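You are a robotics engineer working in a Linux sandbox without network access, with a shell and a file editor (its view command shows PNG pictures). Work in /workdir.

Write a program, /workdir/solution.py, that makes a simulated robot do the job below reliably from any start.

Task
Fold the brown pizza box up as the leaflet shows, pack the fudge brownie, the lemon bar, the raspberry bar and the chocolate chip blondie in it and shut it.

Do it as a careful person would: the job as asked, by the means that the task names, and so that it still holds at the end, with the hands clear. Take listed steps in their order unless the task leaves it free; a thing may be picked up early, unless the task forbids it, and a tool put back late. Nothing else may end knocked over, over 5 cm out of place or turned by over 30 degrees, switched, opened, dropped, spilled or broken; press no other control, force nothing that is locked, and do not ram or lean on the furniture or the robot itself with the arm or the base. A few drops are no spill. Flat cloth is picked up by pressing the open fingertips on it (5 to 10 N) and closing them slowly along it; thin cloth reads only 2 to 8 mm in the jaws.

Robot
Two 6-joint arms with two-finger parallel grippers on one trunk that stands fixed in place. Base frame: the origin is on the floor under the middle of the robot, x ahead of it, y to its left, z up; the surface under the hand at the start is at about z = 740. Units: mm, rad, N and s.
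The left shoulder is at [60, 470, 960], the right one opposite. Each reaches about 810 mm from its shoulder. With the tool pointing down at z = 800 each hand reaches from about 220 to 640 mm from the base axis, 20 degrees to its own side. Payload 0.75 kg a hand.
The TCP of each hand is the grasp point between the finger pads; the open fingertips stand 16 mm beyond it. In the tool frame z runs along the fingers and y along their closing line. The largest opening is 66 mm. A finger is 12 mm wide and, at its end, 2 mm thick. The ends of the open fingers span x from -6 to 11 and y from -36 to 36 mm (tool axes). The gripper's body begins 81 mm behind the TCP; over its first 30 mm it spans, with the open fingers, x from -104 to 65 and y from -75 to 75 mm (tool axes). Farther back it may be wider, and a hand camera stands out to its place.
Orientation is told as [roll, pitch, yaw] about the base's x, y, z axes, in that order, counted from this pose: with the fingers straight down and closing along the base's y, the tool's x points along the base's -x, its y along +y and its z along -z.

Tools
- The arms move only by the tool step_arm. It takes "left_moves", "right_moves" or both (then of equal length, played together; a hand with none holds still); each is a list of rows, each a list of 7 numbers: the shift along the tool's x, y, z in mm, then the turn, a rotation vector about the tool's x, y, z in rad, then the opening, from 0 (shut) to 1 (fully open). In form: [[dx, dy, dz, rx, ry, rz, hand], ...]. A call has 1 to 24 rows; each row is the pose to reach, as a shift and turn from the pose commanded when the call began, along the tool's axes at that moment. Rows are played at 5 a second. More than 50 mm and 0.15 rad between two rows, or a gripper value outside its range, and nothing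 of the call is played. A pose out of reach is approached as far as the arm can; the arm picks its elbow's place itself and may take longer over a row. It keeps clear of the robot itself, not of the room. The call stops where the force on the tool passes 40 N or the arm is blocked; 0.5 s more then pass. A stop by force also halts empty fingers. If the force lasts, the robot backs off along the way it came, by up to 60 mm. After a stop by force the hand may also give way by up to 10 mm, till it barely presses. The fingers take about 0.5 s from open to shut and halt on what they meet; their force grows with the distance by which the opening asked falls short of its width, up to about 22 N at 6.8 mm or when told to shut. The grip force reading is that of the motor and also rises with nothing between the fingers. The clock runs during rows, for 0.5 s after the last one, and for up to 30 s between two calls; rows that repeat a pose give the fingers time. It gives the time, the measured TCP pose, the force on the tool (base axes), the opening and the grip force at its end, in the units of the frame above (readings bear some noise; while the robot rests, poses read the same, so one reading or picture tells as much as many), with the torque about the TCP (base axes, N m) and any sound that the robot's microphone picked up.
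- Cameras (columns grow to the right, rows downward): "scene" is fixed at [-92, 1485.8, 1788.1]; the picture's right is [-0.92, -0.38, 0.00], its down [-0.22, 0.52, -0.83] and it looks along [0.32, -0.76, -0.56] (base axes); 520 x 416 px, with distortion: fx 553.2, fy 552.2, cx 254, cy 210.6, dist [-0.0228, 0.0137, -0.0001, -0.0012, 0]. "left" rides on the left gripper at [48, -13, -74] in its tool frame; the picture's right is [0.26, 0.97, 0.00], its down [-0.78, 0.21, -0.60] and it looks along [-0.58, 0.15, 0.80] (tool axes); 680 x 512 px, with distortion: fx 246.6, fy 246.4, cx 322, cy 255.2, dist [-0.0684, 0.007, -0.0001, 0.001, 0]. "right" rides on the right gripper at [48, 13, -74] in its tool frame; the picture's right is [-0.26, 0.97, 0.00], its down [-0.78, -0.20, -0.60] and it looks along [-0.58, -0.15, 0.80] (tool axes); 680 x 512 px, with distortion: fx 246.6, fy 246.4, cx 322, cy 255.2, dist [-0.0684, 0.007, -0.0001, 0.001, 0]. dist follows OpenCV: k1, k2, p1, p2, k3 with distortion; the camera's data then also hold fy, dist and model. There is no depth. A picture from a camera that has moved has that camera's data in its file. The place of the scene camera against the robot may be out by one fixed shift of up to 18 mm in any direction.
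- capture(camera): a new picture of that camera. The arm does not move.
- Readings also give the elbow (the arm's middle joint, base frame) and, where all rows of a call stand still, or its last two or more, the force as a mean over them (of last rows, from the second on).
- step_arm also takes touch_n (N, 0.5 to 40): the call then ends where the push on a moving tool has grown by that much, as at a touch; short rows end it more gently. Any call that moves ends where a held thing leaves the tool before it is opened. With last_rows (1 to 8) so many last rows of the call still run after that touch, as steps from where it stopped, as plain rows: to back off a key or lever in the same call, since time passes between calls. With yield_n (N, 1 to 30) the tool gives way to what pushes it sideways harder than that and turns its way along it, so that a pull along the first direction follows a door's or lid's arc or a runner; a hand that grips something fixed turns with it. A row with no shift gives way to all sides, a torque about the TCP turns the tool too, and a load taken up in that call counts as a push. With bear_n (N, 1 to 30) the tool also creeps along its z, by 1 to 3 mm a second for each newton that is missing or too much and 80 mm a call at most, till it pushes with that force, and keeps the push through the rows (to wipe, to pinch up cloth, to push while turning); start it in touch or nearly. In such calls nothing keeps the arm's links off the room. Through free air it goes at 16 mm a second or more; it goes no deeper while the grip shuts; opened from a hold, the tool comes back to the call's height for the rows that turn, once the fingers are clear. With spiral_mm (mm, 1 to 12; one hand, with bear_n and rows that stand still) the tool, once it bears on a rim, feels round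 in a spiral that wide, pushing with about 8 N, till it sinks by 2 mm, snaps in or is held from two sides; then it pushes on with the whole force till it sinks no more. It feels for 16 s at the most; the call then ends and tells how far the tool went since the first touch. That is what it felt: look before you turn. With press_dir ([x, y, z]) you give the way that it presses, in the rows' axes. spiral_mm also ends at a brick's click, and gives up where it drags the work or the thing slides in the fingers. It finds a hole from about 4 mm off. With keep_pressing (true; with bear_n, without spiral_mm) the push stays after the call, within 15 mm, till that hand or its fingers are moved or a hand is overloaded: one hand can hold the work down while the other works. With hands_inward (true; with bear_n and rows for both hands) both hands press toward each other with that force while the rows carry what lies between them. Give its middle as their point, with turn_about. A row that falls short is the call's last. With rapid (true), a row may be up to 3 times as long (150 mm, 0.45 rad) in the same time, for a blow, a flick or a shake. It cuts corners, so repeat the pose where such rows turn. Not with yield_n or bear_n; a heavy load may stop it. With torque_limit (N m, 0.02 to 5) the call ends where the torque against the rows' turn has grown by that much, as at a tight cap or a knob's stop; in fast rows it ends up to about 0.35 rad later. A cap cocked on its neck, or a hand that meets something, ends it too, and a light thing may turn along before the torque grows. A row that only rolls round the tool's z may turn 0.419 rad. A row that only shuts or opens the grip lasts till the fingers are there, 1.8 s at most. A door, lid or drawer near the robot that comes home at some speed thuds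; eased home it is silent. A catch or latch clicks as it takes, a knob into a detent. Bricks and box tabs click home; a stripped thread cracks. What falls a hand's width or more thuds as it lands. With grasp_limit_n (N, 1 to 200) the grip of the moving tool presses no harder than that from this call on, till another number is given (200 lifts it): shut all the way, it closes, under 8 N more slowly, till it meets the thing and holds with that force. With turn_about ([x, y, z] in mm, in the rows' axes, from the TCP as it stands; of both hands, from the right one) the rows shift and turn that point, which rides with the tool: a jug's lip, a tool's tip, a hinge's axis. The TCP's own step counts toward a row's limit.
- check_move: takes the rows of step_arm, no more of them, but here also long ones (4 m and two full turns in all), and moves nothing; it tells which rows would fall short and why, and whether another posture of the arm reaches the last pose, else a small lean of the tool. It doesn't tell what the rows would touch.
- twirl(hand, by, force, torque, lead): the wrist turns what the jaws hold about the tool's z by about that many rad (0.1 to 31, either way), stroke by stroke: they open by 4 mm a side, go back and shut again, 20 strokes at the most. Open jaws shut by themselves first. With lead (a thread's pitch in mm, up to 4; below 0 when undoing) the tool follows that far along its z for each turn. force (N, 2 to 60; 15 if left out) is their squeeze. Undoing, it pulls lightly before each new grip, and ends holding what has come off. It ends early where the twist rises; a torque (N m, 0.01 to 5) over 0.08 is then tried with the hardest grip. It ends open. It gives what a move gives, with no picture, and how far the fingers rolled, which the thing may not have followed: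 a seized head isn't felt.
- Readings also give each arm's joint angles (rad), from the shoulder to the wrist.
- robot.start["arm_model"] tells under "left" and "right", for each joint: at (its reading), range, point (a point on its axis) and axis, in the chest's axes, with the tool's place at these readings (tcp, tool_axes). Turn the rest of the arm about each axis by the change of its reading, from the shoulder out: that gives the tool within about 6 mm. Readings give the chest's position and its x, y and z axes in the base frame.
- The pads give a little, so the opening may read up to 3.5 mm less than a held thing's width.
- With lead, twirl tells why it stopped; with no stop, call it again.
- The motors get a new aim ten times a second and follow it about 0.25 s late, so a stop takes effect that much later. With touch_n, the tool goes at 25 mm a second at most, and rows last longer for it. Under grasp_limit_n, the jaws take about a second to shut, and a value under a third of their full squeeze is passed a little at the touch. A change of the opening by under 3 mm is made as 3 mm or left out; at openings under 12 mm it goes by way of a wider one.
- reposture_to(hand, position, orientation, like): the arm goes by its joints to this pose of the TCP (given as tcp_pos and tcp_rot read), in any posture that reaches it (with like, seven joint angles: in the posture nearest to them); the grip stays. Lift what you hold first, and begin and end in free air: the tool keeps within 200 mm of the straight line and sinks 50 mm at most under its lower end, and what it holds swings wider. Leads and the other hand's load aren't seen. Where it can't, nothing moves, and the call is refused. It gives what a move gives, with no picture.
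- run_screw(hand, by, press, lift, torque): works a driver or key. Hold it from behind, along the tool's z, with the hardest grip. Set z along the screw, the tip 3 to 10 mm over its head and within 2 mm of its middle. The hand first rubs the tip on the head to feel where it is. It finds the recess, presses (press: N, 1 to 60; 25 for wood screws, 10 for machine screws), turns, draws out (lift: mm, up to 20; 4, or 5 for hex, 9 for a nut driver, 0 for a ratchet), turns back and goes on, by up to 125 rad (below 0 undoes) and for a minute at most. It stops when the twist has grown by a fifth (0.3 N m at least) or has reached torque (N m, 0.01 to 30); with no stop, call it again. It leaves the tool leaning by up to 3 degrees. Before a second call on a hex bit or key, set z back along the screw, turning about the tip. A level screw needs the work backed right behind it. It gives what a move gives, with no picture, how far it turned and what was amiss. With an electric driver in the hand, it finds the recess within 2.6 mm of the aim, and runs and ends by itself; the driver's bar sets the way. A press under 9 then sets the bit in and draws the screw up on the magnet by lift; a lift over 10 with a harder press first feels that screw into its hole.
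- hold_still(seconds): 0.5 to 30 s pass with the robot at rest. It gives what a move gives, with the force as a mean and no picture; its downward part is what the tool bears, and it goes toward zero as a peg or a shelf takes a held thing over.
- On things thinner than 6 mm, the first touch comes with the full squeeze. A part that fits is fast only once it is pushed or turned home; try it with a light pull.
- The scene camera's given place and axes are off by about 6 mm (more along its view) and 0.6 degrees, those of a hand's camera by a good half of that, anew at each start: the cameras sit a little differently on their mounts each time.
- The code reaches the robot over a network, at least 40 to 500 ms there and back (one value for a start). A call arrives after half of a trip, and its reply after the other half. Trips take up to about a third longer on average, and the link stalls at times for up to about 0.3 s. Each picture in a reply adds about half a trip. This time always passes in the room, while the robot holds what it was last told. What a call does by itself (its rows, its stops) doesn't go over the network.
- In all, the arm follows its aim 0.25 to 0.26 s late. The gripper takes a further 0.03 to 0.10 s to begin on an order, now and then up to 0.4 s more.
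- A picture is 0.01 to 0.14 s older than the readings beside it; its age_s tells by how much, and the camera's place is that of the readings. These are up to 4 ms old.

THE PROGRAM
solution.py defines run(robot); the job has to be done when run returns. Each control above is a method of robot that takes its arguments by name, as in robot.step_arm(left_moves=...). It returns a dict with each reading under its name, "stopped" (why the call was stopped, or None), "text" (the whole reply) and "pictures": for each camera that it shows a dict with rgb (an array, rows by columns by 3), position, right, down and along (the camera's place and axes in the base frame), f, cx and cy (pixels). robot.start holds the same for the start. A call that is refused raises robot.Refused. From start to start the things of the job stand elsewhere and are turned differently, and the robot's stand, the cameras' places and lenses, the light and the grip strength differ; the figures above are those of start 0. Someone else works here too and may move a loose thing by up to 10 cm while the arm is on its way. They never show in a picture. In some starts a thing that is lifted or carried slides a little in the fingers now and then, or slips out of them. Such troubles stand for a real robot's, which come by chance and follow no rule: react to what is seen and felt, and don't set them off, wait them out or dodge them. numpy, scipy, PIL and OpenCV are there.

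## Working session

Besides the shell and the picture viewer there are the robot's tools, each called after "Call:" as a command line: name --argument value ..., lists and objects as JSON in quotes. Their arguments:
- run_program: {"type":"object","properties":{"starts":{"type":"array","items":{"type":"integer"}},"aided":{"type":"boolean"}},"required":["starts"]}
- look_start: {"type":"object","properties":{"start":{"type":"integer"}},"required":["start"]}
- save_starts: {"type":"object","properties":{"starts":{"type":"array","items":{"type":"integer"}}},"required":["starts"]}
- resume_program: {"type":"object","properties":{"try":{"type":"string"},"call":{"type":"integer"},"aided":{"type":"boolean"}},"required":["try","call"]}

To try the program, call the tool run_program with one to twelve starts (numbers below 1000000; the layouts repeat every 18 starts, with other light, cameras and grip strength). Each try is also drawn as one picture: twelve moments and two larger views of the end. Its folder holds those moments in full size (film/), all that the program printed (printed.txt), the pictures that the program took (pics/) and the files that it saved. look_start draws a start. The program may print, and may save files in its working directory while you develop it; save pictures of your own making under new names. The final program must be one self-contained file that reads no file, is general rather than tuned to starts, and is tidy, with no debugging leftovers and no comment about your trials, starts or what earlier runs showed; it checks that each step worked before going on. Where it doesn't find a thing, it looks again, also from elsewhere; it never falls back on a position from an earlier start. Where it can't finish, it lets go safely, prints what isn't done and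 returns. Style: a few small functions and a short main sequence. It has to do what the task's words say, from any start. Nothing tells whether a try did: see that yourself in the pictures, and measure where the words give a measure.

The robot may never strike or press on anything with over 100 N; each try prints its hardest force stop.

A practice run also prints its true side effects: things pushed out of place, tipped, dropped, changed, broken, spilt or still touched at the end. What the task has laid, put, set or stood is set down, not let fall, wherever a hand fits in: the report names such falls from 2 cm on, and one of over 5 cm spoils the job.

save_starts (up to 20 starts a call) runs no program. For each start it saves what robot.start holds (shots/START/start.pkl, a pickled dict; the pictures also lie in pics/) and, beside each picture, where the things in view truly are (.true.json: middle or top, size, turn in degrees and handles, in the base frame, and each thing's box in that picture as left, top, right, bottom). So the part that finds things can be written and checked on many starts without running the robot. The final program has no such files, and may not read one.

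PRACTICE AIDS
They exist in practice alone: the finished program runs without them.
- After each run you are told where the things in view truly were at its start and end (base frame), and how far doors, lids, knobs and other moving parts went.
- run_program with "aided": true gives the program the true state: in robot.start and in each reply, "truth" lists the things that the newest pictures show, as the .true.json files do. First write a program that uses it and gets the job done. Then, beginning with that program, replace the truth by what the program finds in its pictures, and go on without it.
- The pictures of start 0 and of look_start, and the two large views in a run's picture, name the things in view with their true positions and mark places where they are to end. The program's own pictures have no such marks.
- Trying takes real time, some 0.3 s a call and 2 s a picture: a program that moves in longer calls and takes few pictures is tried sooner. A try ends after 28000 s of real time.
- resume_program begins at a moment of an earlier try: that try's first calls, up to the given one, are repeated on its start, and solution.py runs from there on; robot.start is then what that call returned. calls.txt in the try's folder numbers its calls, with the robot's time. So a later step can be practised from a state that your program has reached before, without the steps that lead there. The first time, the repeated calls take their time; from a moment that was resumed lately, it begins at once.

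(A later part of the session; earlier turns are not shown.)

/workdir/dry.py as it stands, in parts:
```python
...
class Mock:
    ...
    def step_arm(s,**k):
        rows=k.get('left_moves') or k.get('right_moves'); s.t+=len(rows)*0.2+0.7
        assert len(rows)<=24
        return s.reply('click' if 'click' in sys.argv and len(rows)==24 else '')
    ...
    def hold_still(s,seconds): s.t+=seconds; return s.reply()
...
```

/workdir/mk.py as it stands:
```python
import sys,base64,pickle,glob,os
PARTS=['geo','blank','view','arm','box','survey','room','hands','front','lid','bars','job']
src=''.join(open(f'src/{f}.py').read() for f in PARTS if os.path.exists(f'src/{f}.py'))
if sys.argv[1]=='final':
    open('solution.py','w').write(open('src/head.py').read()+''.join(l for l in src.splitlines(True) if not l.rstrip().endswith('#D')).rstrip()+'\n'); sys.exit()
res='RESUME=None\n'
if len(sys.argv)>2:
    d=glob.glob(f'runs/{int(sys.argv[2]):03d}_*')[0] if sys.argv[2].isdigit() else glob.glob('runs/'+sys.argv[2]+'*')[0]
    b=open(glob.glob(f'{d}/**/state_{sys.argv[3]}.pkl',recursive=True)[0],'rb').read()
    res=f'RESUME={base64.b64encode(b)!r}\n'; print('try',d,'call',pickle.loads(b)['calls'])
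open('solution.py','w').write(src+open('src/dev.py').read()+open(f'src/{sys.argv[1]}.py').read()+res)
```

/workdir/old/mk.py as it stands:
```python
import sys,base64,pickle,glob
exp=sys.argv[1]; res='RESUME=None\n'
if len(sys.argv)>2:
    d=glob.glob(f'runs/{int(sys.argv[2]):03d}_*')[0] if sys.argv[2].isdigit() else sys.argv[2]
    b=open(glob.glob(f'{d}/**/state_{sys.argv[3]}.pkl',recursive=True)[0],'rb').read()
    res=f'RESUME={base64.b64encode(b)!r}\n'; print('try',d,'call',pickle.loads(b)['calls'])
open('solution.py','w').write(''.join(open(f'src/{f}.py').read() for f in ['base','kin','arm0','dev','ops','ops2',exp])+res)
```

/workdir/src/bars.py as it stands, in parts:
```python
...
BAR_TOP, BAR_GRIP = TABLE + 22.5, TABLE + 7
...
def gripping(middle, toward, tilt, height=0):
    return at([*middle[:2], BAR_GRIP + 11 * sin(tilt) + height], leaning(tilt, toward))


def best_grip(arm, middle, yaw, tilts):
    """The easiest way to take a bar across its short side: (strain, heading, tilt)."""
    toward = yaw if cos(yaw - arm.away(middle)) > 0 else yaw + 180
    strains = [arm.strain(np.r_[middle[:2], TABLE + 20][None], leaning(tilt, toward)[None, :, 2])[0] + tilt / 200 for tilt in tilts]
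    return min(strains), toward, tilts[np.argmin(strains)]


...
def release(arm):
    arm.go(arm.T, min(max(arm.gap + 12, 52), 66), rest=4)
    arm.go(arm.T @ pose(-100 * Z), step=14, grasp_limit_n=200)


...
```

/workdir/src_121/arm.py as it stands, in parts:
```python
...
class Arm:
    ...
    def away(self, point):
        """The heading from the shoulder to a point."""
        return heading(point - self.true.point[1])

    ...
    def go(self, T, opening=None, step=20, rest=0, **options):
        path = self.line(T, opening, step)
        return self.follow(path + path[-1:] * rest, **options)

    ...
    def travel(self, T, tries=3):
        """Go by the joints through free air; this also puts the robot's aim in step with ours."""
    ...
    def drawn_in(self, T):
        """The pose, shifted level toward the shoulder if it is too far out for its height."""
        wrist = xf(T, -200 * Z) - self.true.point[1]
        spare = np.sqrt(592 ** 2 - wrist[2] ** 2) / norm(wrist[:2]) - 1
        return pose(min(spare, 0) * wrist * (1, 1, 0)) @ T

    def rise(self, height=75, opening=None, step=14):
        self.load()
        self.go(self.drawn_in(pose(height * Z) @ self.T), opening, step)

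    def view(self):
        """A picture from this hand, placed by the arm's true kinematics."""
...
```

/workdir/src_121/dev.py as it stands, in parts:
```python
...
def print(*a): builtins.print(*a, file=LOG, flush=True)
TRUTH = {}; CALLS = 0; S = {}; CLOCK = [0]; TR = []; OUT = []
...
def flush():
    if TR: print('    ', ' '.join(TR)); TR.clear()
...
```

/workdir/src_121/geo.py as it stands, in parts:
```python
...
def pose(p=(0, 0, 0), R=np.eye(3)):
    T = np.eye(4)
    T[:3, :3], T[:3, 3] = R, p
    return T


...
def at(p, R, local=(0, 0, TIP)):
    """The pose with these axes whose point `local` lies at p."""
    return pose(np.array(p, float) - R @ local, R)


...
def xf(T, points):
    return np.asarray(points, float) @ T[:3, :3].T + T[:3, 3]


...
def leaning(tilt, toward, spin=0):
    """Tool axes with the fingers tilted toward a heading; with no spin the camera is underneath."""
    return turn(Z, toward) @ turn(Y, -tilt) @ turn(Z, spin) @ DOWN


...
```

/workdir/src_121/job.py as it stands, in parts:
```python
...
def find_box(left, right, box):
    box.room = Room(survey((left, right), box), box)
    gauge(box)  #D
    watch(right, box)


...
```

Call:
run_program --starts '[19,30,31,23]' --aided true

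```text
start 19: the program ran to its end; ended at 341 s after 253 calls; force stops 0; side effects: none; picture: runs/124_start19/film.png
truly, at the start (base frame, mm): brown pizza box middle [425.0, 275.0, 741.0], turned -5.0 degrees; fudge brownie middle [373.0, -20.0, 754.0], turned -100.0 degrees; brown pizza box inside top [425.0, 277.0, 743.0], turned -5.0 degrees; lemon bar middle [356.0, -93.0, 754.0], turned -102.0 degrees; raspberry bar middle [480.0, -46.0, 754.0], turned -104.0 degrees; chocolate chip blondie middle [463.0, -119.0, 754.0], turned -106.0 degrees; brown pizza box left side middle [307.0, 287.0, 741.0], turned to 0.0 degrees (shut 90.0, open 0.0); brown pizza box left front ear middle [296.0, 165.0, 741.0], turned to -0.0 degrees (shut 90.0, open 0.0); brown pizza box front wall middle [413.0, 153.0, 741.0], turned to -0.0 degrees (shut 90.0, open 0.0); brown pizza box wall top middle [410.0, 123.0, 741.0], turned to -0.0 degrees (shut 90.0, open 0.0); brown pizza box inner wall middle [408.0, 94.0, 741.0], turned to -0.0 degrees (shut 90.0, open 0.0); brown pizza box left back ear middle [319.0, 409.0, 741.0], turned to 0.0 degrees (shut 90.0, open 0.0); brown pizza box back wall middle [437.0, 398.0, 741.0], turned to -0.0 degrees (shut 90.0, open 0.0); brown pizza box right side middle [543.0, 264.0, 741.0], turned to 0.0 degrees (shut 90.0, open 0.0); brown pizza box right front ear middle [531.0, 142.0, 741.0], turned to -0.0 degrees (shut 90.0, open 0.0); small baking sheet middle [418.0, -69.0, 746.0], turned -103.0 degrees
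truly, at the end (base frame, mm): brown pizza box middle [398.0, 277.0, 742.0], turned 15.0 degrees; fudge brownie middle [373.0, -23.0, 754.0], turned -100.0 degrees; brown pizza box inside top [397.0, 278.0, 743.0], turned 15.0 degrees; lemon bar middle [355.0, -93.0, 754.0], turned -102.0 degrees; raspberry bar middle [473.0, -56.0, 754.0], turned -107.0 degrees; chocolate chip blondie middle [463.0, -121.0, 754.0], turned -106.0 degrees; brown pizza box back wall middle [366.0, 396.0, 742.0], turned to -0.0 degrees (shut 90.0, open 0.0); brown pizza box left side middle [284.0, 246.0, 742.0], turned to 0.0 degrees (shut 90.0, open 0.0); brown pizza box right side middle [512.0, 307.0, 742.0], turned to 0.0 degrees (shut 90.0, open 0.0); small baking sheet middle [417.0, -70.0, 746.0], turned -103.0 degrees; brown pizza box left back ear middle [252.0, 365.0, 742.0], turned to 0.0 degrees (shut 90.0, open 0.0); brown pizza box front wall middle [430.0, 158.0, 742.0], turned to 0.0 degrees (shut 90.0, open 0.0); brown pizza box right back ear middle [480.0, 426.0, 742.0], turned to 0.0 degrees (shut 90.0, open 0.0); brown pizza box wall top middle [437.0, 129.0, 742.0], turned to -0.0 degrees (shut 90.0, open 0.0); brown pizza box left front ear middle [316.0, 128.0, 742.0], turned to 0.0 degrees (shut 90.0, open 0.0); brown pizza box right front ear middle [543.0, 189.0, 742.0], turned to 0.0 degrees (shut 90.0, open 0.0)
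truly, parts that move: brown pizza box left side turns from 90 (shut) to 0 (open) degrees: 0 at the start, 0 to 0 on the way, 0 at the end; brown pizza box left front ear turns from 90 (shut) to 0 (open) degrees: -0 at the start, -0 to -0 on the way, 0 at the end; brown pizza box front wall turns from 90 (shut) to 0 (open) degrees: -0 at the start, -0 to -0 on the way, 0 at the end; brown pizza box wall top turns from 90 (shut) to 0 (open) degrees: -0 at the start, -0 to -0 on the way, -0 at the end; brown pizza box inner wall turns from 90 (shut) to 0 (open) degrees: -0 at the start, -0 to -0 on the way, -0 at the end; brown pizza box left back ear turns from 90 (shut) to 0 (open) degrees: 0 at the start, 0 to 0 on the way, 0 at the end; brown pizza box back wall turns from 90 (shut) to 0 (open) degrees: -0 at the start, -0 to -0 on the way, -0 at the end; brown pizza box right side turns from 90 (shut) to 0 (open) degrees: 0 at the start, 0 to 0 on the way, 0 at the end

start 30: the program ran to its end; ended at 394 s after 246 calls; force stops 0; side effects: bake berry bar broken; picture: runs/124_start30/film.png
truly, at the start (base frame, mm): brown pizza box middle [507.0, 284.0, 741.0], turned -3.0 degrees; fudge brownie middle [387.0, -63.0, 754.0], turned -112.0 degrees; brown pizza box inside top [507.0, 286.0, 743.0], turned -3.0 degrees; lemon bar middle [355.0, -132.0, 754.0], turned -114.0 degrees; raspberry bar middle [486.0, -110.0, 754.0], turned -116.0 degrees; chocolate chip blondie middle [455.0, -178.0, 754.0], turned -118.0 degrees; brown pizza box left side middle [389.0, 291.0, 741.0], turned to 0.0 degrees (shut 90.0, open 0.0); brown pizza box front wall middle [499.0, 161.0, 741.0], turned to -0.0 degrees (shut 90.0, open 0.0);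 brown pizza box left front ear middle [382.0, 168.0, 741.0], turned to -0.0 degrees (shut 90.0, open 0.0); brown pizza box back wall middle [514.0, 407.0, 741.0], turned to -0.0 degrees (shut 90.0, open 0.0); brown pizza box left back ear middle [396.0, 413.0, 741.0], turned to 0.0 degrees (shut 90.0, open 0.0); brown pizza box wall top middle [498.0, 131.0, 741.0], turned to -0.0 degrees (shut 90.0, open 0.0); brown pizza box right side middle [625.0, 277.0, 741.0], turned to 0.0 degrees (shut 90.0, open 0.0); brown pizza box inner wall middle [496.0, 102.0, 741.0], turned to -0.0 degrees (shut 90.0, open 0.0); brown pizza box right front ear middle [617.0, 155.0, 741.0], turned to -0.0 degrees (shut 90.0, open 0.0); brown pizza box right back ear middle [631.0, 399.0, 741.0], turned to 0.0 degrees (shut 90.0, open 0.0)
truly, at the end (base frame, mm): brown pizza box middle [480.0, 292.0, 742.0], turned -4.0 degrees; fudge brownie middle [386.0, -68.0, 754.0], turned -113.0 degrees; brown pizza box inside top [480.0, 294.0, 743.0], turned -4.0 degrees; lemon bar middle [352.0, -134.0, 754.0], turned -114.0 degrees; raspberry bar middle [488.0, -114.0, 754.0], turned -114.0 degrees; chocolate chip blondie middle [452.0, -181.0, 754.0], turned -119.0 degrees; brown pizza box back wall middle [488.0, 415.0, 741.0], turned to -0.0 degrees (shut 90.0, open 0.0); brown pizza box right side middle [598.0, 284.0, 742.0], turned to 0.0 degrees (shut 90.0, open 0.0); brown pizza box left side middle [362.0, 300.0, 742.0], turned to 0.0 degrees (shut 90.0, open 0.0); small baking sheet middle [419.0, -124.0, 746.0], turned -116.0 degrees; brown pizza box front wall middle [472.0, 169.0, 742.0], turned to 0.0 degrees (shut 90.0, open 0.0); brown pizza box right back ear middle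 [605.0, 407.0, 742.0], turned to 0.0 degrees (shut 90.0, open 0.0); bottle collar middle [500.0, -295.0, 752.0], turned -90.0 degrees; air vent middle [410.0, -295.0, 751.0], turned -90.0 degrees; brown pizza box left back ear middle [370.0, 422.0, 742.0], turned to 0.0 degrees (shut 90.0, open 0.0); brown pizza box wall top middle [470.0, 139.0, 742.0], turned to -0.0 degrees (shut 90.0, open 0.0)
truly, parts that move: brown pizza box left side turns from 90 (shut) to 0 (open) degrees: 0 at the start, 0 to 0 on the way, 0 at the end; brown pizza box front wall turns from 90 (shut) to 0 (open) degrees: -0 at the start, -0 to -0 on the way, 0 at the end; brown pizza box left front ear turns from 90 (shut) to 0 (open) degrees: -0 at the start, -0 to -0 on the way, 0 at the end; brown pizza box back wall turns from 90 (shut) to 0 (open) degrees: -0 at the start, -0 to -0 on the way, -0 at the end; brown pizza box left back ear turns from 90 (shut) to 0 (open) degrees: 0 at the start, 0 to 0 on the way, 0 at the end; brown pizza box wall top turns from 90 (shut) to 0 (open) degrees: -0 at the start, -0 to -0 on the way, -0 at the end; brown pizza box right side turns from 90 (shut) to 0 (open) degrees: 0 at the start, 0 to 0 on the way, 0 at the end; brown pizza box inner wall turns from 90 (shut) to 0 (open) degrees: -0 at the start, -0 to -0 on the way, -0 at the end

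start 31: the program ran to its end; ended at 266 s after 203 calls; force stops 0; side effects: none; picture: runs/124_start31/film.png
truly, at the start (base frame, mm): brown pizza box middle [359.0, 304.0, 741.0], turned -27.0 degrees; fudge brownie middle [519.0, 22.0, 754.0], turned -165.0 degrees; brown pizza box inside top [360.0, 305.0, 743.0], turned -27.0 degrees; lemon bar middle [446.0, 6.0, 754.0], turned -167.0 degrees; raspberry bar middle [543.0, -85.0, 754.0], turned -169.0 degrees; chocolate chip blondie middle [470.0, -101.0, 754.0], turned -171.0 degrees; air vent middle [360.0, -245.0, 751.0], turned -90.0 degrees; bottle collar middle [450.0, -245.0, 752.0], turned -90.0 degrees; small baking sheet middle [495.0, -40.0, 746.0], turned -168.0 degrees; brown pizza box front wall middle [303.0, 194.0, 741.0], turned to -0.0 degrees (shut 90.0, open 0.0); brown pizza box wall top middle [289.0, 168.0, 741.0], turned to -0.0 degrees (shut 90.0, open 0.0); handle ring middle [275.0, -300.0, 757.0], turned -90.0 degrees; brown pizza box right side middle [464.0, 250.0, 741.0], turned to 0.0 degrees (shut 90.0, open 0.0); brown pizza box right front ear middle [408.0, 141.0, 741.0], turned to -0.0 degrees (shut 90.0, open 0.0); brown pizza box inner wall middle [276.0, 141.0, 741.0], turned to -0.0 degrees (shut 90.0, open 0.0); training bottle middle [435.0, -340.0, 789.0], turned -90.0 degrees
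truly, at the end (base frame, mm): brown pizza box middle [343.0, 282.0, 742.0], turned 12.0 degrees; fudge brownie middle [519.0, 22.0, 754.0], turned -165.0 degrees; brown pizza box inside top [342.0, 284.0, 743.0], turned 12.0 degrees; lemon bar middle [446.0, 6.0, 754.0], turned -167.0 degrees; raspberry bar middle [551.0, -90.0, 754.0], turned -168.0 degrees; chocolate chip blondie middle [470.0, -101.0, 754.0], turned -171.0 degrees; small baking sheet middle [495.0, -39.0, 746.0], turned -168.0 degrees; brown pizza box back wall middle [316.0, 402.0, 741.0], turned to 0.0 degrees (shut 90.0, open 0.0); brown pizza box left side middle [227.0, 257.0, 742.0], turned to 0.0 degrees (shut 90.0, open 0.0); brown pizza box right side middle [458.0, 307.0, 742.0], turned to 0.0 degrees (shut 90.0, open 0.0); brown pizza box left back ear middle [201.0, 376.0, 742.0], turned to 0.0 degrees (shut 90.0, open 0.0); brown pizza box right back ear middle [432.0, 427.0, 742.0], turned to 0.0 degrees (shut 90.0, open 0.0); brown pizza box front wall middle [369.0, 162.0, 742.0], turned to -0.0 degrees (shut 90.0, open 0.0); brown pizza box wall top middle [376.0, 133.0, 742.0], turned to -0.1 degrees (shut 90.0, open 0.0); travel cap middle [535.0, -260.0, 761.0], turned -90.0 degrees; brown pizza box left front ear middle [254.0, 137.0, 742.0], turned to 0.0 degrees (shut 90.0, open 0.0)
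truly, parts that move: brown pizza box front wall turns from 90 (shut) to 0 (open) degrees: -0 at the start, -0 to -0 on the way, -0 at the end; brown pizza box wall top turns from 90 (shut) to 0 (open) degrees: -0 at the start, -0.1 to -0 on the way, -0.1 at the end; brown pizza box right side turns from 90 (shut) to 0 (open) degrees: 0 at the start, 0 to 0 on the way, 0 at the end; brown pizza box right front ear turns from 90 (shut) to 0 (open) degrees: -0 at the start, -0 to -0 on the way, 0 at the end; brown pizza box inner wall turns from 90 (shut) to 0 (open) degrees: -0 at the start, -0 to 0.1 on the way, 0.1 at the end; brown pizza box left lid wing turns from 90 (shut) to 0 (open) degrees: 0 at the start, 0 to 0 on the way, 0 at the end; brown pizza box left back ear turns from 90 (shut) to 0 (open) degrees: 0 at the start, 0 to 0 on the way, 0 at the end; brown pizza box lid turns from 90 (shut) to 0 (open) degrees: 0 at the start, 0 to 0 on the way, 0 at the end

start 23: the program ran to its end; ended at 290 s after 221 calls; force stops 0; side effects: bake berry bar broken; picture: runs/124_start23/film.png
truly, at the start (base frame, mm): brown pizza box middle [328.0, 285.0, 741.0], turned 12.0 degrees; fudge brownie middle [584.0, -174.0, 754.0], turned 98.0 degrees; brown pizza box inside top [327.0, 286.0, 743.0], turned 12.0 degrees; lemon bar middle [578.0, -99.0, 754.0], turned 96.0 degrees; raspberry bar middle [475.0, -184.0, 754.0], turned 94.0 degrees; chocolate chip blondie middle [468.0, -109.0, 754.0], turned 92.0 degrees; brown pizza box front wall middle [354.0, 164.0, 741.0], turned to -0.0 degrees (shut 90.0, open 0.0); brown pizza box wall top middle [360.0, 135.0, 741.0], turned to -0.0 degrees (shut 90.0, open 0.0); brown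 pizza box inner wall middle [366.0, 106.0, 741.0], turned to -0.0 degrees (shut 90.0, open 0.0); brown pizza box right front ear middle [469.0, 190.0, 741.0], turned to -0.0 degrees (shut 90.0, open 0.0); brown pizza box left front ear middle [238.0, 140.0, 741.0], turned to -0.0 degrees (shut 90.0, open 0.0); brown pizza box right side middle [443.0, 310.0, 741.0], turned to 0.0 degrees (shut 90.0, open 0.0); brown pizza box left side middle [212.0, 260.0, 741.0], turned to -0.0 degrees (shut 90.0, open 0.0); brown pizza box back wall middle [302.0, 405.0, 741.0], turned to -0.0 degrees (shut 90.0, open 0.0); brown pizza box right back ear middle [417.0, 429.0, 741.0], turned to 0.0 degrees (shut 90.0, open 0.0); brown pizza box left back ear middle [187.0, 380.0, 741.0], turned to 0.0 degrees (shut 90.0, open 0.0)
truly, at the end (base frame, mm): brown pizza box middle [328.0, 285.0, 741.0], turned 12.0 degrees; fudge brownie middle [580.0, -180.0, 754.0], turned 99.0 degrees; brown pizza box inside top [327.0, 286.0, 743.0], turned 12.0 degrees; lemon bar middle [575.0, -105.0, 754.0], turned 97.0 degrees; raspberry bar middle [476.0, -190.0, 754.0], turned 93.0 degrees; chocolate chip blondie middle [468.0, -116.0, 754.0], turned 94.0 degrees; small baking sheet middle [526.0, -146.0, 746.0], turned 96.0 degrees; bottle collar middle [450.0, -295.0, 752.0], turned -90.0 degrees; travel cap middle [535.0, -310.0, 761.0], turned -90.0 degrees; air vent middle [360.0, -295.0, 751.0], turned -90.0 degrees; brown pizza box inner wall middle [366.0, 106.0, 741.0], turned to -0.0 degrees (shut 90.0, open 0.0); training bottle middle [435.0, -390.0, 789.0], turned -90.0 degrees; brown pizza box right lid wing middle [382.0, 547.0, 741.0], turned to 0.0 degrees (shut 90.0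, open 0.0); brown pizza box wall top middle [360.0, 135.0, 741.0], turned to -0.0 degrees (shut 90.0, open 0.0); brown pizza box lid middle [277.0, 521.0, 741.0], turned to -0.0 degrees (shut 90.0, open 0.0); bottle nipple middle [350.0, -380.0, 758.0], turned -90.0 degrees
truly, parts that move: brown pizza box front wall turns from 90 (shut) to 0 (open) degrees: -0 at the start, -0 to -0 on the way, -0 at the end; brown pizza box wall top turns from 90 (shut) to 0 (open) degrees: -0 at the start, -0 to -0 on the way, -0 at the end; brown pizza box inner wall turns from 90 (shut) to 0 (open) degrees: -0 at the start, -0 to -0 on the way, -0 at the end; brown pizza box right front ear turns from 90 (shut) to 0 (open) degrees: -0 at the start, -0 to -0 on the way, -0 at the end; brown pizza box left front ear turns from 90 (shut) to 0 (open) degrees: -0 at the start, -0 to -0 on the way, -0 at the end; brown pizza box right side turns from 90 (shut) to 0 (open) degrees: 0 at the start, 0 to 0 on the way, 0 at the end; brown pizza box left side turns from 90 (shut) to 0 (open) degrees: -0 at the start, -0 to -0 on the way, -0 at the end; brown pizza box back wall turns from 90 (shut) to 0 (open) degrees: -0 at the start, -0 to -0 on the way, -0 at the end
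```

```bash
cd /workdir; for s in 30 23 19 31; do echo == $s; cut -c1-260 runs/124_start$s/log.txt; done
```

```text
== 30
misfit [1.5 3.6 1.5 1.4 3.2 2.3 1.7 1.6 1.2 1.4 1. ]
gauge [-6.7 -0.1  0.   0.   0.   0.2]
   plan 0.2 6.1 [490. 290.] -3 0
46 68s  [514 284] -3 sh0.89 err [-0.1 -0.1] 0.1 
   towed [ 0.  35.   2.7] [490. 290.] -3.2
68 98s  [487 292] -4 sh0.93 err [0.5 0.3] 0.6 
     ras(494,-110,154 0.88/0.83 e3,0,0 z754) grip38.7/2.4[g39 F7 ] up790/2.7 rel52
     ras(494,-111,154 0.88/0.78 e2,0,-0 z754) grip39.1/2.3[g39 F4 ] up789/2.1 rel52
     ras(494,-112,153 0.88/0.79 e2,0,-2 z754) grip35.5/3.6[g36 F4 ] up786/2.8 rel52
     ras(493,-114,154 0.80/0.73 e1,-2,-0 z754) grip34.9/3.6[g35 F4 ] up787/3.7 rel52
     ras(494,-112,156 0.79/0.72 e4,2,0 z754) grip35.2/2.6[g35 F2 ] up789/2.6 rel52
     fud(392,-66,157 0.91/0.89 e1,0,0 z754) grip37.4/4.1[g37 F3 ] up789/3.7 rel52
     fud(394,-67,157 0.91/0.89 e2,0,0 z754) grip37.0/4.3[g37 F6 ] up788/3.4 rel52
     lem(361,-134,156 0.90/0.88 e3,-1,0 z754) grip41.2/3.0[g41 F5 ] up786/3.1 rel53
     chi(460,-180,152 0.92/0.93 e3,1,0 z754) grip41.2/3.1[g41 F4 ] up787/3.0 rel53
== 23
misfit [2.4 4.3 1.9 1.9 1.  1.8 1.  0.7 0.8 0.3]
gauge [-10.4   5.1   0.    0.    0.    0.5]
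     ras(482,-188,3 0.92/0.80 e-0,-0,-1 z754) grip35.2/3.9[g35 F5 ] up787/3.4 rel52
     ras(480,-189,2 0.83/0.73 e-0,1,-2 z754) grip34.4/3.6[g34 F4 ] up787/3.6 rel52
     ras(480,-188,2 0.80/0.71 e-0,2,-0 z754) grip34.8/2.5[g35 F3 ] up788/2.9 rel52
     ras(480,-192,2 0.79/0.70 e0,-3,-0 z754) grip33.6/3.3[g34 F6 ] up789/2.6 rel52
     ras(482,-193,2 0.80/0.71 e0,0,-0 z754) grip34.4/2.2[g34 F3 ] up788/1.9 rel52
     fud(591,-183,8 0.86/0.91 e0,-1,-0 z754) grip37.2/3.2[g37 F2 ] up785/3.5 rel52
     fud(590,-184,8 0.87/0.91 e0,-1,-0 z754) grip37.2/3.3[g37 F4 ] up785/3.8 rel52
     lem(585,-108,7 0.86/0.73 e1,0,0 z754) grip41.2/3.6[g41 F2 ] up785/3.5 rel53
     chi(474,-119,3 0.92/0.88 e0,-1,0 z754) grip40.8/3.9[g41 F4 ] up789/4.6 rel53
== 19
misfit [1.  3.  2.1 2.9 2.3 3.4 2.  0.5 0.9 2.7 0.9]
gauge [-0.7 -4.   0.   0.   0.  -0.1]
   plan 3.3 5.2 [400. 280.] 15 0
46 56s  [426 280] -5 sh0.81 err [-0.2  0.6] 0.1 
   towed [105.  230.    2.7] [390.  281.9] 12.7
70 85s  [399 281] 15 sh0.91 err [-0.1 -0. ] 0.3 
     ras(484,-42,166 0.89/0.82 e2,-0,-0 z754) grip38.2/2.7[g38 F2 ] up785/2.4 rel52
     ras(484,-43,166 0.87/0.79 e2,-0,0 z754) grip37.0/2.6[g37 F3 ] up786/2.4 rel52
     ras(483,-45,166 0.85/0.77 e1,-2,0 z754) grip37.8/1.5[g38 F1 ] up785/1.4 rel52
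     ras(482,-47,164 0.86/0.76 e2,-1,-1 z754) grip37.8/1.6[g38 F1 ] up785/1.8 rel52
     ras(480,-51,163 0.87/0.77 e2,-2,0 z754) grip37.2/2.2[g37 F3 ] up785/1.8 rel52
     fud(376,-17,170 0.92/0.90 e2,-1,0 z754) grip38.0/3.6[g38 F6 ] up789/2.6 rel52
     fud(375,-18,170 0.93/0.90 e1,-1,1 z754) grip38.0/3.0[g38 F4 ] up789/3.2 rel52
     lem(360,-90,168 0.92/0.89 e2,-1,0 z754) grip41.5/1.4[g42 F6 ] grip41.5/1.8[g42 F5 ] up789/2.3 rel54
     chi(467,-115,164 0.90/0.93 e2,-0,0 z754) grip41.0/3.0[g41 F4 ] up788/2.6 rel53
== 31
misfit [1.9 2.5 1.2 2.5 4.  2.3 0.9 0.5 1.3 1.1 0.9]
gauge [ 1.8  0.7  0.   0.   0.  -0. ]
   plan 4.1 15.0 [370. 310.] 25 0
46 58s  [357 304] -27 sh0.86 err [-0.1 -0.5] -0.1 
   towed [105.  230.    2.7] [286.6 323.4] 5.8
72 92s  [310 320] 11 sh0.89 err [-0.  -0.6] 0.0 
   plan 20.7 19.5 [340. 290.] 11 0
75 96s  [310 322] 11 sh0.88 err [0.2 1.3] 0.2 
   towed [  55.  -150.     2.7] [335.5 287.2] 13.0
98 123s  [341 282] 12 sh0.90 err [ 0.2 -0.6] 0.3 
     ras(541,-88,102 0.86/0.76 e-0,-3,0 z754) grip40.6/1.4[g41 F3 ] up787/1.7 rel53
     ras(544,-89,102 0.86/0.76 e1,-3,0 z754) grip40.4/1.9[g40 F2 ] up785/1.3 rel52
     ras(545,-90,102 0.86/0.77 e1,-3,-0 z754) grip40.6/1.4[g41 F2 ] up785/1.7 rel53
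     ras(547,-90,102 0.86/0.76 e1,-2,-0 z754) grip40.3/2.0[g40 F3 ] up787/1.6 rel52
     ras(548,-90,102 0.86/0.76 e1,-2,0 z754) grip40.6/1.4[g41 F1 ] grip39.6/2.7[g40 F2 ] up784/2.6 rel52
     fud(517,21,106 0.83/0.81 e-0,-1,1 z754)
TROUBLE the right hand cannot reach [525.  -6. 790.]
```

```bash
cd /workdir && cat > src/e6.py <<'EOF'
PATIENCE = 1
def where(name):
    t = TRUTH[name]; return xf(inv(S['gauge']), np.array(t['centre'], float)) * (1, 1, 0) + BAR_TOP * Z, t['yaw'] + 90
def main():
    find_box(L, R, box)
    rb = R.robot
    def rep(tag, r, t):
        TR.append('%s%.1f/%.1f%s%s' % (tag, r['right_finger_gap'], r['right_grasp_force'], '!' if r['stopped'] else '', '(%.1f)' % (CLOCK[0] - t) if tag == '>' else ''))
    def jaw(gaps, tag=None, **k):
        t = CLOCK[0]
        r = rb.step_arm(right_moves=[[0, 0, 0, 0, 0, 0, float(g) / 66] for g in gaps], **k)
        if tag: rep(tag, r, t)
    def hold():
        rep('h', rb.hold_still(seconds=0.6), 0)
    def lift(g):
        rep('L', rb.step_arm(right_moves=[[0, 0, -z, 0, 0, 0, g / 66] for z in (8, 16, 24, 24, 16, 8, 3, 0)]), 0)
    def grip(g, limit, steps_=0):
        jaw([g] * 5, '>', grasp_limit_n=limit); hold()
        for _ in range(steps_): jaw([g] * 2, 's')
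        lift(g); hold()
    V = dict(D1=lambda: grip(0, 1), C15=lambda: grip(0, 1.5), B22=lambda: grip(0, 2.2), A3=lambda: grip(0, 3), G35_15=lambda: grip(35, 1.5), E22s=lambda: grip(0, 2.2, 3))
    for name, count in (('raspberry bar', 4), ('fudge brownie', 2)):
        R.travel(R.drawn_in(at((500, -140, 1000), leaning(32, R.away(np.array((500, -140, 1000))), 160)))); R.go(R.T, 66, grasp_limit_n=200); R.view()
        middle = where(name)[0]; strain, toward, tilt = best_grip(R, *where(name), (8, 14, 20, 26, 32, 38))
        T = gripping(middle, toward, tilt, 3)
        print(name); R.travel(gripping(middle, toward, tilt, 40) @ pose(-85 * Z)); R.go(T @ pose(-30 * Z), 64); R.go(T, step=6)
        for v, f in V.items():
            for k in range(count):
                TR.append(v + ':'); jaw([50, 50], grasp_limit_n=200); f(); flush(); jaw([56, 56, 56]); R.opening = 56; R.travel(T @ pose(1.5 * (-1) ** k * Y))
        release(R); R.rise(60); flush()
EOF
python mk.py e6 && echo ok; cat src/e3.py | tail -12
```

```text
ok
        flush()
    for name in ['raspberry bar'] * 3 + ['fudge brownie'] * 2 + ['lemon bar']:
        R.travel(R.drawn_in(at((500, -140, 1000), leaning(32, R.away(np.array((500, -140, 1000))), 160)))); R.go(R.T, 66, grasp_limit_n=200); R.view()
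        middle = where(name)[0]; strain, toward, tilt = best_grip(R, *where(name), (20, 26, 32, 38))
        TR.append(name); R.travel(gripping(middle, toward, tilt, 40) @ pose(-85 * Z)); R.go(gripping(middle, toward, tilt) @ pose(-30 * Z), 64); R.go(gripping(middle, toward, tilt), step=6)
        S['z'] = R.T[2, 3]
        if mode == 0: jaw(0, 10, grasp_limit_n=1); jaw(0, 5)
        if mode == 1: jaw(47); jaw(0, 10, grasp_limit_n=2); jaw(0, 5)
        if mode == 2: jaw(47); jaw(43.5); jaw(40.3, 4); jaw(40.3, 4)
        R.go(pose(30 * Z) @ R.T, step=10); R.view(); TR.append('z%d g%.1f' % (TRUTH[name]['centre'][2], R.gap))
        R.go(pose(-25 * Z) @ R.T, step=10); R.go(pose(-5 * Z) @ R.T, step=3); release(R)
        R.rise(60); flush()
```

Call:
run_program --starts '[23,30]' --aided true

```text
start 23: the program ran to its end; ended at 496 s after 331 calls; force stops 0; side effects: bake berry bar broken; picture: runs/125_start23/film.png
truly, at the start (base frame, mm): brown pizza box middle [328.0, 285.0, 741.0], turned 12.0 degrees; fudge brownie middle [584.0, -174.0, 754.0], turned 98.0 degrees; brown pizza box inside top [327.0, 286.0, 743.0], turned 12.0 degrees; lemon bar middle [578.0, -99.0, 754.0], turned 96.0 degrees; raspberry bar middle [475.0, -184.0, 754.0], turned 94.0 degrees; chocolate chip blondie middle [468.0, -109.0, 754.0], turned 92.0 degrees; brown pizza box front wall middle [354.0, 164.0, 741.0], turned to -0.0 degrees (shut 90.0, open 0.0); brown pizza box wall top middle [360.0, 135.0, 741.0], turned to -0.0 degrees (shut 90.0, open 0.0); brown pizza box inner wall middle [366.0, 106.0, 741.0], turned to -0.0 degrees (shut 90.0, open 0.0); brown pizza box right front ear middle [469.0, 190.0, 741.0], turned to -0.0 degrees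 (shut 90.0, open 0.0); brown pizza box left front ear middle [238.0, 140.0, 741.0], turned to -0.0 degrees (shut 90.0, open 0.0); brown pizza box right side middle [443.0, 310.0, 741.0], turned to 0.0 degrees (shut 90.0, open 0.0); brown pizza box left side middle [212.0, 260.0, 741.0], turned to -0.0 degrees (shut 90.0, open 0.0); brown pizza box back wall middle [302.0, 405.0, 741.0], turned to -0.0 degrees (shut 90.0, open 0.0); brown pizza box right back ear middle [417.0, 429.0, 741.0], turned to 0.0 degrees (shut 90.0, open 0.0); brown pizza box left back ear middle [187.0, 380.0, 741.0], turned to 0.0 degrees (shut 90.0, open 0.0)
truly, at the end (base frame, mm): brown pizza box middle [328.0, 285.0, 741.0], turned 12.0 degrees; fudge brownie middle [592.0, -169.0, 754.0], turned 99.0 degrees; brown pizza box inside top [327.0, 286.0, 743.0], turned 12.0 degrees; lemon bar middle [578.0, -99.0, 754.0], turned 96.0 degrees; raspberry bar middle [512.0, -181.0, 754.0], turned 96.0 degrees; chocolate chip blondie middle [468.0, -109.0, 754.0], turned 92.0 degrees; small baking sheet middle [526.0, -141.0, 746.0], turned 95.0 degrees; travel cap middle [535.0, -310.0, 761.0], turned -90.0 degrees; bottle collar middle [450.0, -295.0, 752.0], turned -90.0 degrees; training bottle middle [435.0, -390.0, 789.0], turned -90.0 degrees; air vent middle [360.0, -295.0, 751.0], turned -90.0 degrees; name band middle [535.0, -405.0, 749.0], turned -90.0 degrees; brown pizza box right lid wing middle [382.0, 547.0, 741.0], turned to 0.0 degrees (shut 90.0, open 0.0); brown pizza box lid middle [277.0, 521.0, 741.0], turned to -0.0 degrees (shut 90.0, open 0.0); bottle nipple middle [350.0, -380.0, 758.0], turned -90.0 degrees; brown pizza box right back ear middle [417.0, 429.0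, 741.0], turned to 0.0 degrees (shut 90.0, open 0.0)
truly, parts that move: brown pizza box front wall turns from 90 (shut) to 0 (open) degrees: -0 at the start, -0 to -0 on the way, -0 at the end; brown pizza box wall top turns from 90 (shut) to 0 (open) degrees: -0 at the start, -0 to -0 on the way, -0 at the end; brown pizza box inner wall turns from 90 (shut) to 0 (open) degrees: -0 at the start, -0 to -0 on the way, -0 at the end; brown pizza box right front ear turns from 90 (shut) to 0 (open) degrees: -0 at the start, -0 to -0 on the way, -0 at the end; brown pizza box left front ear turns from 90 (shut) to 0 (open) degrees: -0 at the start, -0 to -0 on the way, -0 at the end; brown pizza box right side turns from 90 (shut) to 0 (open) degrees: 0 at the start, 0 to 0 on the way, 0 at the end; brown pizza box left side turns from 90 (shut) to 0 (open) degrees: -0 at the start, -0 to -0 on the way, -0 at the end; brown pizza box back wall turns from 90 (shut) to 0 (open) degrees: -0 at the start, -0 to -0 on the way, -0 at the end

start 30: the program ran to its end; ended at 593 s after 331 calls; force stops 0; side effects: bake berry bar broken; picture: runs/125_start30/film.png
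truly, at the start (base frame, mm): brown pizza box middle [507.0, 284.0, 741.0], turned -3.0 degrees; fudge brownie middle [387.0, -63.0, 754.0], turned -112.0 degrees; brown pizza box inside top [507.0, 286.0, 743.0], turned -3.0 degrees; lemon bar middle [355.0, -132.0, 754.0], turned -114.0 degrees; raspberry bar middle [486.0, -110.0, 754.0], turned -116.0 degrees; chocolate chip blondie middle [455.0, -178.0, 754.0], turned -118.0 degrees; brown pizza box left side middle [389.0, 291.0, 741.0], turned to 0.0 degrees (shut 90.0, open 0.0); brown pizza box front wall middle [499.0, 161.0, 741.0], turned to -0.0 degrees (shut 90.0, open 0.0); brown pizza box left front ear middle [382.0, 168.0, 741.0], turned to -0.0 degrees (shut 90.0, open 0.0); brown pizza box back wall middle [514.0, 407.0, 741.0], turned to -0.0 degrees (shut 90.0, open 0.0); brown pizza box left back ear middle [396.0, 413.0, 741.0], turned to 0.0 degrees (shut 90.0, open 0.0); brown pizza box wall top middle [498.0, 131.0, 741.0], turned to -0.0 degrees (shut 90.0, open 0.0); brown pizza box right side middle [625.0, 277.0, 741.0], turned to 0.0 degrees (shut 90.0, open 0.0); brown pizza box inner wall middle [496.0, 102.0, 741.0], turned to -0.0 degrees (shut 90.0, open 0.0); brown pizza box right front ear middle [617.0, 155.0, 741.0], turned to -0.0 degrees (shut 90.0, open 0.0); brown pizza box right back ear middle [631.0, 399.0, 741.0], turned to 0.0 degrees (shut 90.0, open 0.0)
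truly, at the end (base frame, mm): brown pizza box middle [507.0, 284.0, 741.0], turned -3.0 degrees; fudge brownie middle [399.0, -64.0, 754.0], turned -112.0 degrees; brown pizza box inside top [507.0, 286.0, 743.0], turned -3.0 degrees; lemon bar middle [358.0, -132.0, 754.0], turned -115.0 degrees; raspberry bar middle [516.0, -133.0, 754.0], turned -102.0 degrees; chocolate chip blondie middle [457.0, -180.0, 754.0], turned -119.0 degrees; small baking sheet middle [424.0, -123.0, 746.0], turned -116.0 degrees; brown pizza box inner wall middle [496.0, 102.0, 741.0], turned to -0.0 degrees (shut 90.0, open 0.0); brown pizza box left front ear middle [382.0, 168.0, 741.0], turned to -0.0 degrees (shut 90.0, open 0.0); brown pizza box wall top middle [498.0, 131.0, 741.0], turned to -0.0 degrees (shut 90.0, open 0.0); air vent middle [410.0, -295.0, 751.0], turned -90.0 degrees; brown pizza box front wall middle [499.0, 161.0, 741.0], turned to -0.0 degrees (shut 90.0, open 0.0); bottle collar middle [500.0, -295.0, 752.0], turned -90.0 degrees; brown pizza box left lid wing middle [413.0, 535.0, 741.0], turned to 0.0 degrees (shut 90.0, open 0.0); brown pizza box left back ear middle [396.0, 413.0, 741.0], turned to 0.0 degrees (shut 90.0, open 0.0); handle ring middle [325.0, -350.0, 757.0], turned -90.0 degrees
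truly, parts that move: brown pizza box left side turns from 90 (shut) to 0 (open) degrees: 0 at the start, 0 to 0 on the way, 0 at the end; brown pizza box front wall turns from 90 (shut) to 0 (open) degrees: -0 at the start, -0 to -0 on the way, -0 at the end; brown pizza box left front ear turns from 90 (shut) to 0 (open) degrees: -0 at the start, -0 to -0 on the way, -0 at the end; brown pizza box back wall turns from 90 (shut) to 0 (open) degrees: -0 at the start, -0 to -0 on the way, -0 at the end; brown pizza box left back ear turns from 90 (shut) to 0 (open) degrees: 0 at the start, 0 to 0 on the way, 0 at the end; brown pizza box wall top turns from 90 (shut) to 0 (open) degrees: -0 at the start, -0 to -0 on the way, -0 at the end; brown pizza box right side turns from 90 (shut) to 0 (open) degrees: 0 at the start, 0 to 0 on the way, 0 at the end; brown pizza box inner wall turns from 90 (shut) to 0 (open) degrees: -0 at the start, -0 to -0 on the way, -0 at the end
```

```bash
cd /workdir; for s in 23 30; do echo == $s; cut -c1-200 runs/125_start$s/log.txt | tail -n +3; done
```

```text
== 23
raspberry bar
     D1: >40.4/1.2(2.3) h40.4/1.3 L40.4/1.1 h40.4/1.0
     D1: >40.8/1.0(2.2) h40.8/1.0 L40.8/1.3 h40.8/1.0
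     D1: >40.0/1.4(2.3) h40.0/1.7 L40.0/1.5 h40.0/1.2
     D1: >40.4/1.0(2.2) h40.4/1.4 L40.4/0.8 h40.4/0.6
     C15: >40.8/1.3(2.3) h40.8/1.5 L40.8/1.4 h40.8/1.2
     C15: >40.4/1.7(2.2) h40.4/1.6 L40.4/1.8 h40.4/1.5
     C15: >38.0/3.5(3.0) h38.0/2.9 L38.0/2.8 h38.0/2.9
     C15: >35.2/3.1(2.7) h35.2/3.9 L35.2/3.2 h35.2/3.9
     B22: >35.2/3.0(2.4) h35.2/2.6 L35.2/2.9 h35.2/2.8
     B22: >35.2/2.9(2.4) h35.2/3.1 L35.2/3.1 h35.2/2.8
     B22: >35.6/2.3(2.6) h35.6/2.3 L35.6/2.3 h35.6/2.6
     B22: >36.0/2.2(2.4) h36.0/2.2 L36.0/1.7 h36.0/1.2
     A3: >35.6/3.0(2.6) h35.6/2.1 L35.6/3.0 h35.6/3.3
     A3: >35.6/2.4(2.6) h35.6/2.3 L35.6/2.4 h35.6/2.1
     A3: >35.6/2.5(2.4) h35.6/2.4 L35.6/1.7 h35.6/2.8
     A3: >33.6/3.5(3.0) h33.2/3.0 L33.2/3.2 h33.2/3.5
     G35_15: >34.8/1.2(2.4) h34.8/1.3 L34.8/1.1 h34.8/1.3
     G35_15: >34.4/1.7(2.4) h34.4/1.6 L34.4/1.5 h34.4/1.6
     G35_15: >34.8/1.4(2.4) h34.8/1.3 L34.8/1.2 h34.8/1.1
     G35_15: >34.4/1.5(2.4) h34.4/1.4 L34.4/1.8 h34.4/1.8
     E22s: >32.8/4.0(3.1) h32.8/3.7 s32.8/3.4 s32.8/2.7 s32.8/3.4 L32.8/3.4 h32.8/3.5
     E22s: >0.0/11.0(4.7) h0.0/11.2 s0.0/11.6 s0.0/11.5 s0.0/11.5 L0.0/11.0 h0.0/10.7
     E22s: >0.0/1.7(4.7) h0.0/2.0 s0.0/1.8 s0.0/1.5 s0.0/2.5 L0.0/1.8 h0.0/2.0
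     E22s: >0.0/20.1(4.4) h0.0/19.8 s0.0/19.2 s0.0/20.2 s0.0/19.2 L0.0/19.8 h0.0/19.6
fudge brownie
     D1: >40.4/1.1(2.2) h40.4/0.7 L40.4/1.0 h40.4/0.9
     D1: >40.8/1.4(2.2) h40.8/0.8 L40.4/0.8 h40.4/0.9
     C15: >39.2/1.3(2.4) h39.2/1.1 L39.2/1.8 h39.2/1.6
     C15: >35.2/2.9(2.7) h36.4/4.3 L36.8/4.0 h36.4/3.9
     B22: >37.6/2.7(2.2) h37.6/3.2 L37.6/2.8 h37.6/3.0
     B22: >36.4/3.7(2.8) h36.4/3.9 L36.4/4.2 h36.4/3.6
     A3: >36.4/4.1(2.4) h36.4/3.8 L36.4/3.6 h36.4/3.7
     A3: >36.8/3.7(2.2) h36.8/3.4 L36.8/4.2 h36.8/4.2
     G35_15: >37.6/2.7(2.3) h37.6/2.5 L37.6/2.4 h37.6/2.5
     G35_15: >40.0/0.5(2.2) h40.0/0.9 L40.0/0.8 h40.0/1.0
     E22s: >38.0/2.9(2.2) h38.0/2.3 s38.0/2.8 s38.0/2.8 s38.0/2.4 L38.0/2.4 h38.0/3.0
     E22s: >37.2/3.5(2.2) h37.2/3.3 s37.2/3.5 s37.2/3.0 s37.2/2.9 L37.2/3.4 h37.2/2.8
== 30
raspberry bar
     D1: >40.5/1.3(2.5) h40.6/1.7 L40.5/1.4 h40.5/1.7
     D1: >37.0/2.7(3.0) h37.4/2.8 L37.6/2.3 h37.6/2.5
     D1: >36.6/2.0(3.1) h36.6/2.2 L36.6/2.7 h36.6/2.4
     D1: >37.2/1.8(2.7) h37.2/1.9 L37.2/1.4 h37.2/1.5
     C15: >35.9/2.8(3.2) h35.9/2.5 L35.9/2.8 h35.9/3.0
     C15: >35.2/3.4(3.3) h35.2/3.5 L35.2/3.6 h35.2/4.0
     C15: >36.1/1.7(2.9) h36.1/2.0 L36.1/1.6 h36.1/1.6
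     C15: >34.9/2.6(3.2) h34.9/3.0 L35.2/2.9 h35.2/2.9
     B22: >35.9/1.4(2.9) h35.9/1.7 L35.9/1.2 h35.9/2.0
     B22: >35.2/2.9(3.0) h35.2/2.4 L35.2/2.4 h35.2/2.2
     B22: >35.4/2.2(2.9) h35.4/2.3 L35.4/2.7 h35.4/2.5
     B22: >35.5/2.5(2.9) h35.4/2.5 L35.4/2.1 h35.4/2.1
     A3: >34.9/2.9(3.2) h34.9/3.3 L34.9/2.8 h34.9/3.1
     A3: >35.4/2.9(2.9) h35.4/1.8 L35.4/2.2 h35.4/2.6
     A3: >35.4/1.9(2.9) h35.4/2.3 L35.4/2.4 h35.4/2.3
     A3: >35.5/2.9(2.9) h35.5/2.9 L35.4/2.4 h35.4/1.8
     G35_15: >35.1/0.0!(3.3) h35.1/0.1 L35.2/0.4 h35.2/0.3
     G35_15: >34.2/0.7(2.8) h34.2/0.3 L34.2/0.1 h34.2/0.3
     G35_15: >33.3/0.0(2.7) h33.3/0.1 L33.3/0.1 h33.3/0.0
     G35_15: >34.4/0.3(2.7) h34.4/0.1 L34.4/0.1 h34.4/0.0
     E22s: >30.4/3.3(3.6) h30.6/3.2 s30.6/3.2 s30.6/3.6 s30.6/4.1 L30.6/3.5 h30.6/3.5
     E22s: >31.3/2.1(3.0) h31.3/2.5 s31.5/2.5 s31.5/2.0 s31.5/2.3 L31.3/2.0 h31.3/2.0
     E22s: >30.8/3.7(3.7) h30.8/3.1 s30.8/2.7 s30.8/3.6 s30.8/3.0 L30.8/3.3 h30.8/2.6
     E22s: >23.2/0.0!(3.7) h0.0/20.6 s0.0/20.9 s0.0/20.2 s0.0/20.1 L0.0/20.6 h0.0/20.7
fudge brownie
     D1: >40.9/0.8(2.5) h40.9/1.0 L40.9/0.6 h40.9/0.0
     D1: >40.4/1.2(2.6) h40.4/1.3 L40.4/1.1 h40.4/1.1
     C15: >37.6/2.9(3.1) h37.8/2.7 L37.8/3.6 h37.8/2.9
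     C15: >40.4/0.9(2.6) h40.2/0.8 L40.4/0.8 h40.4/1.0
     B22: >39.3/1.9(2.5) h39.3/1.6 L39.3/1.6 h39.3/1.6
     B22: >36.9/1.6(3.1) h37.6/3.9 L37.5/3.6 h37.5/3.5
     A3: >38.9/2.3(2.8) h38.9/2.3 L38.9/1.9 h38.9/2.0
     A3: >36.9/4.9(3.0) h36.8/4.4 L36.8/4.1 h36.8/4.4
     G35_15: >37.2/4.5(3.4) h37.4/3.6 L37.4/3.6 h37.4/3.3
     G35_15: >40.8/1.2(2.4) h40.8/1.4 L37.8/3.0 h37.8/2.9
     E22s: >36.9/3.8(3.0) h37.0/3.7 s37.0/4.0 s37.0/3.8 s37.0/3.7 L37.0/3.5 h37.0/4.1
     E22s: >36.9/2.6(3.1) h37.4/3.1 s37.4/3.5 s37.5/3.3 s37.5/3.8 L37.4/3.6 h37.4/2.9
```

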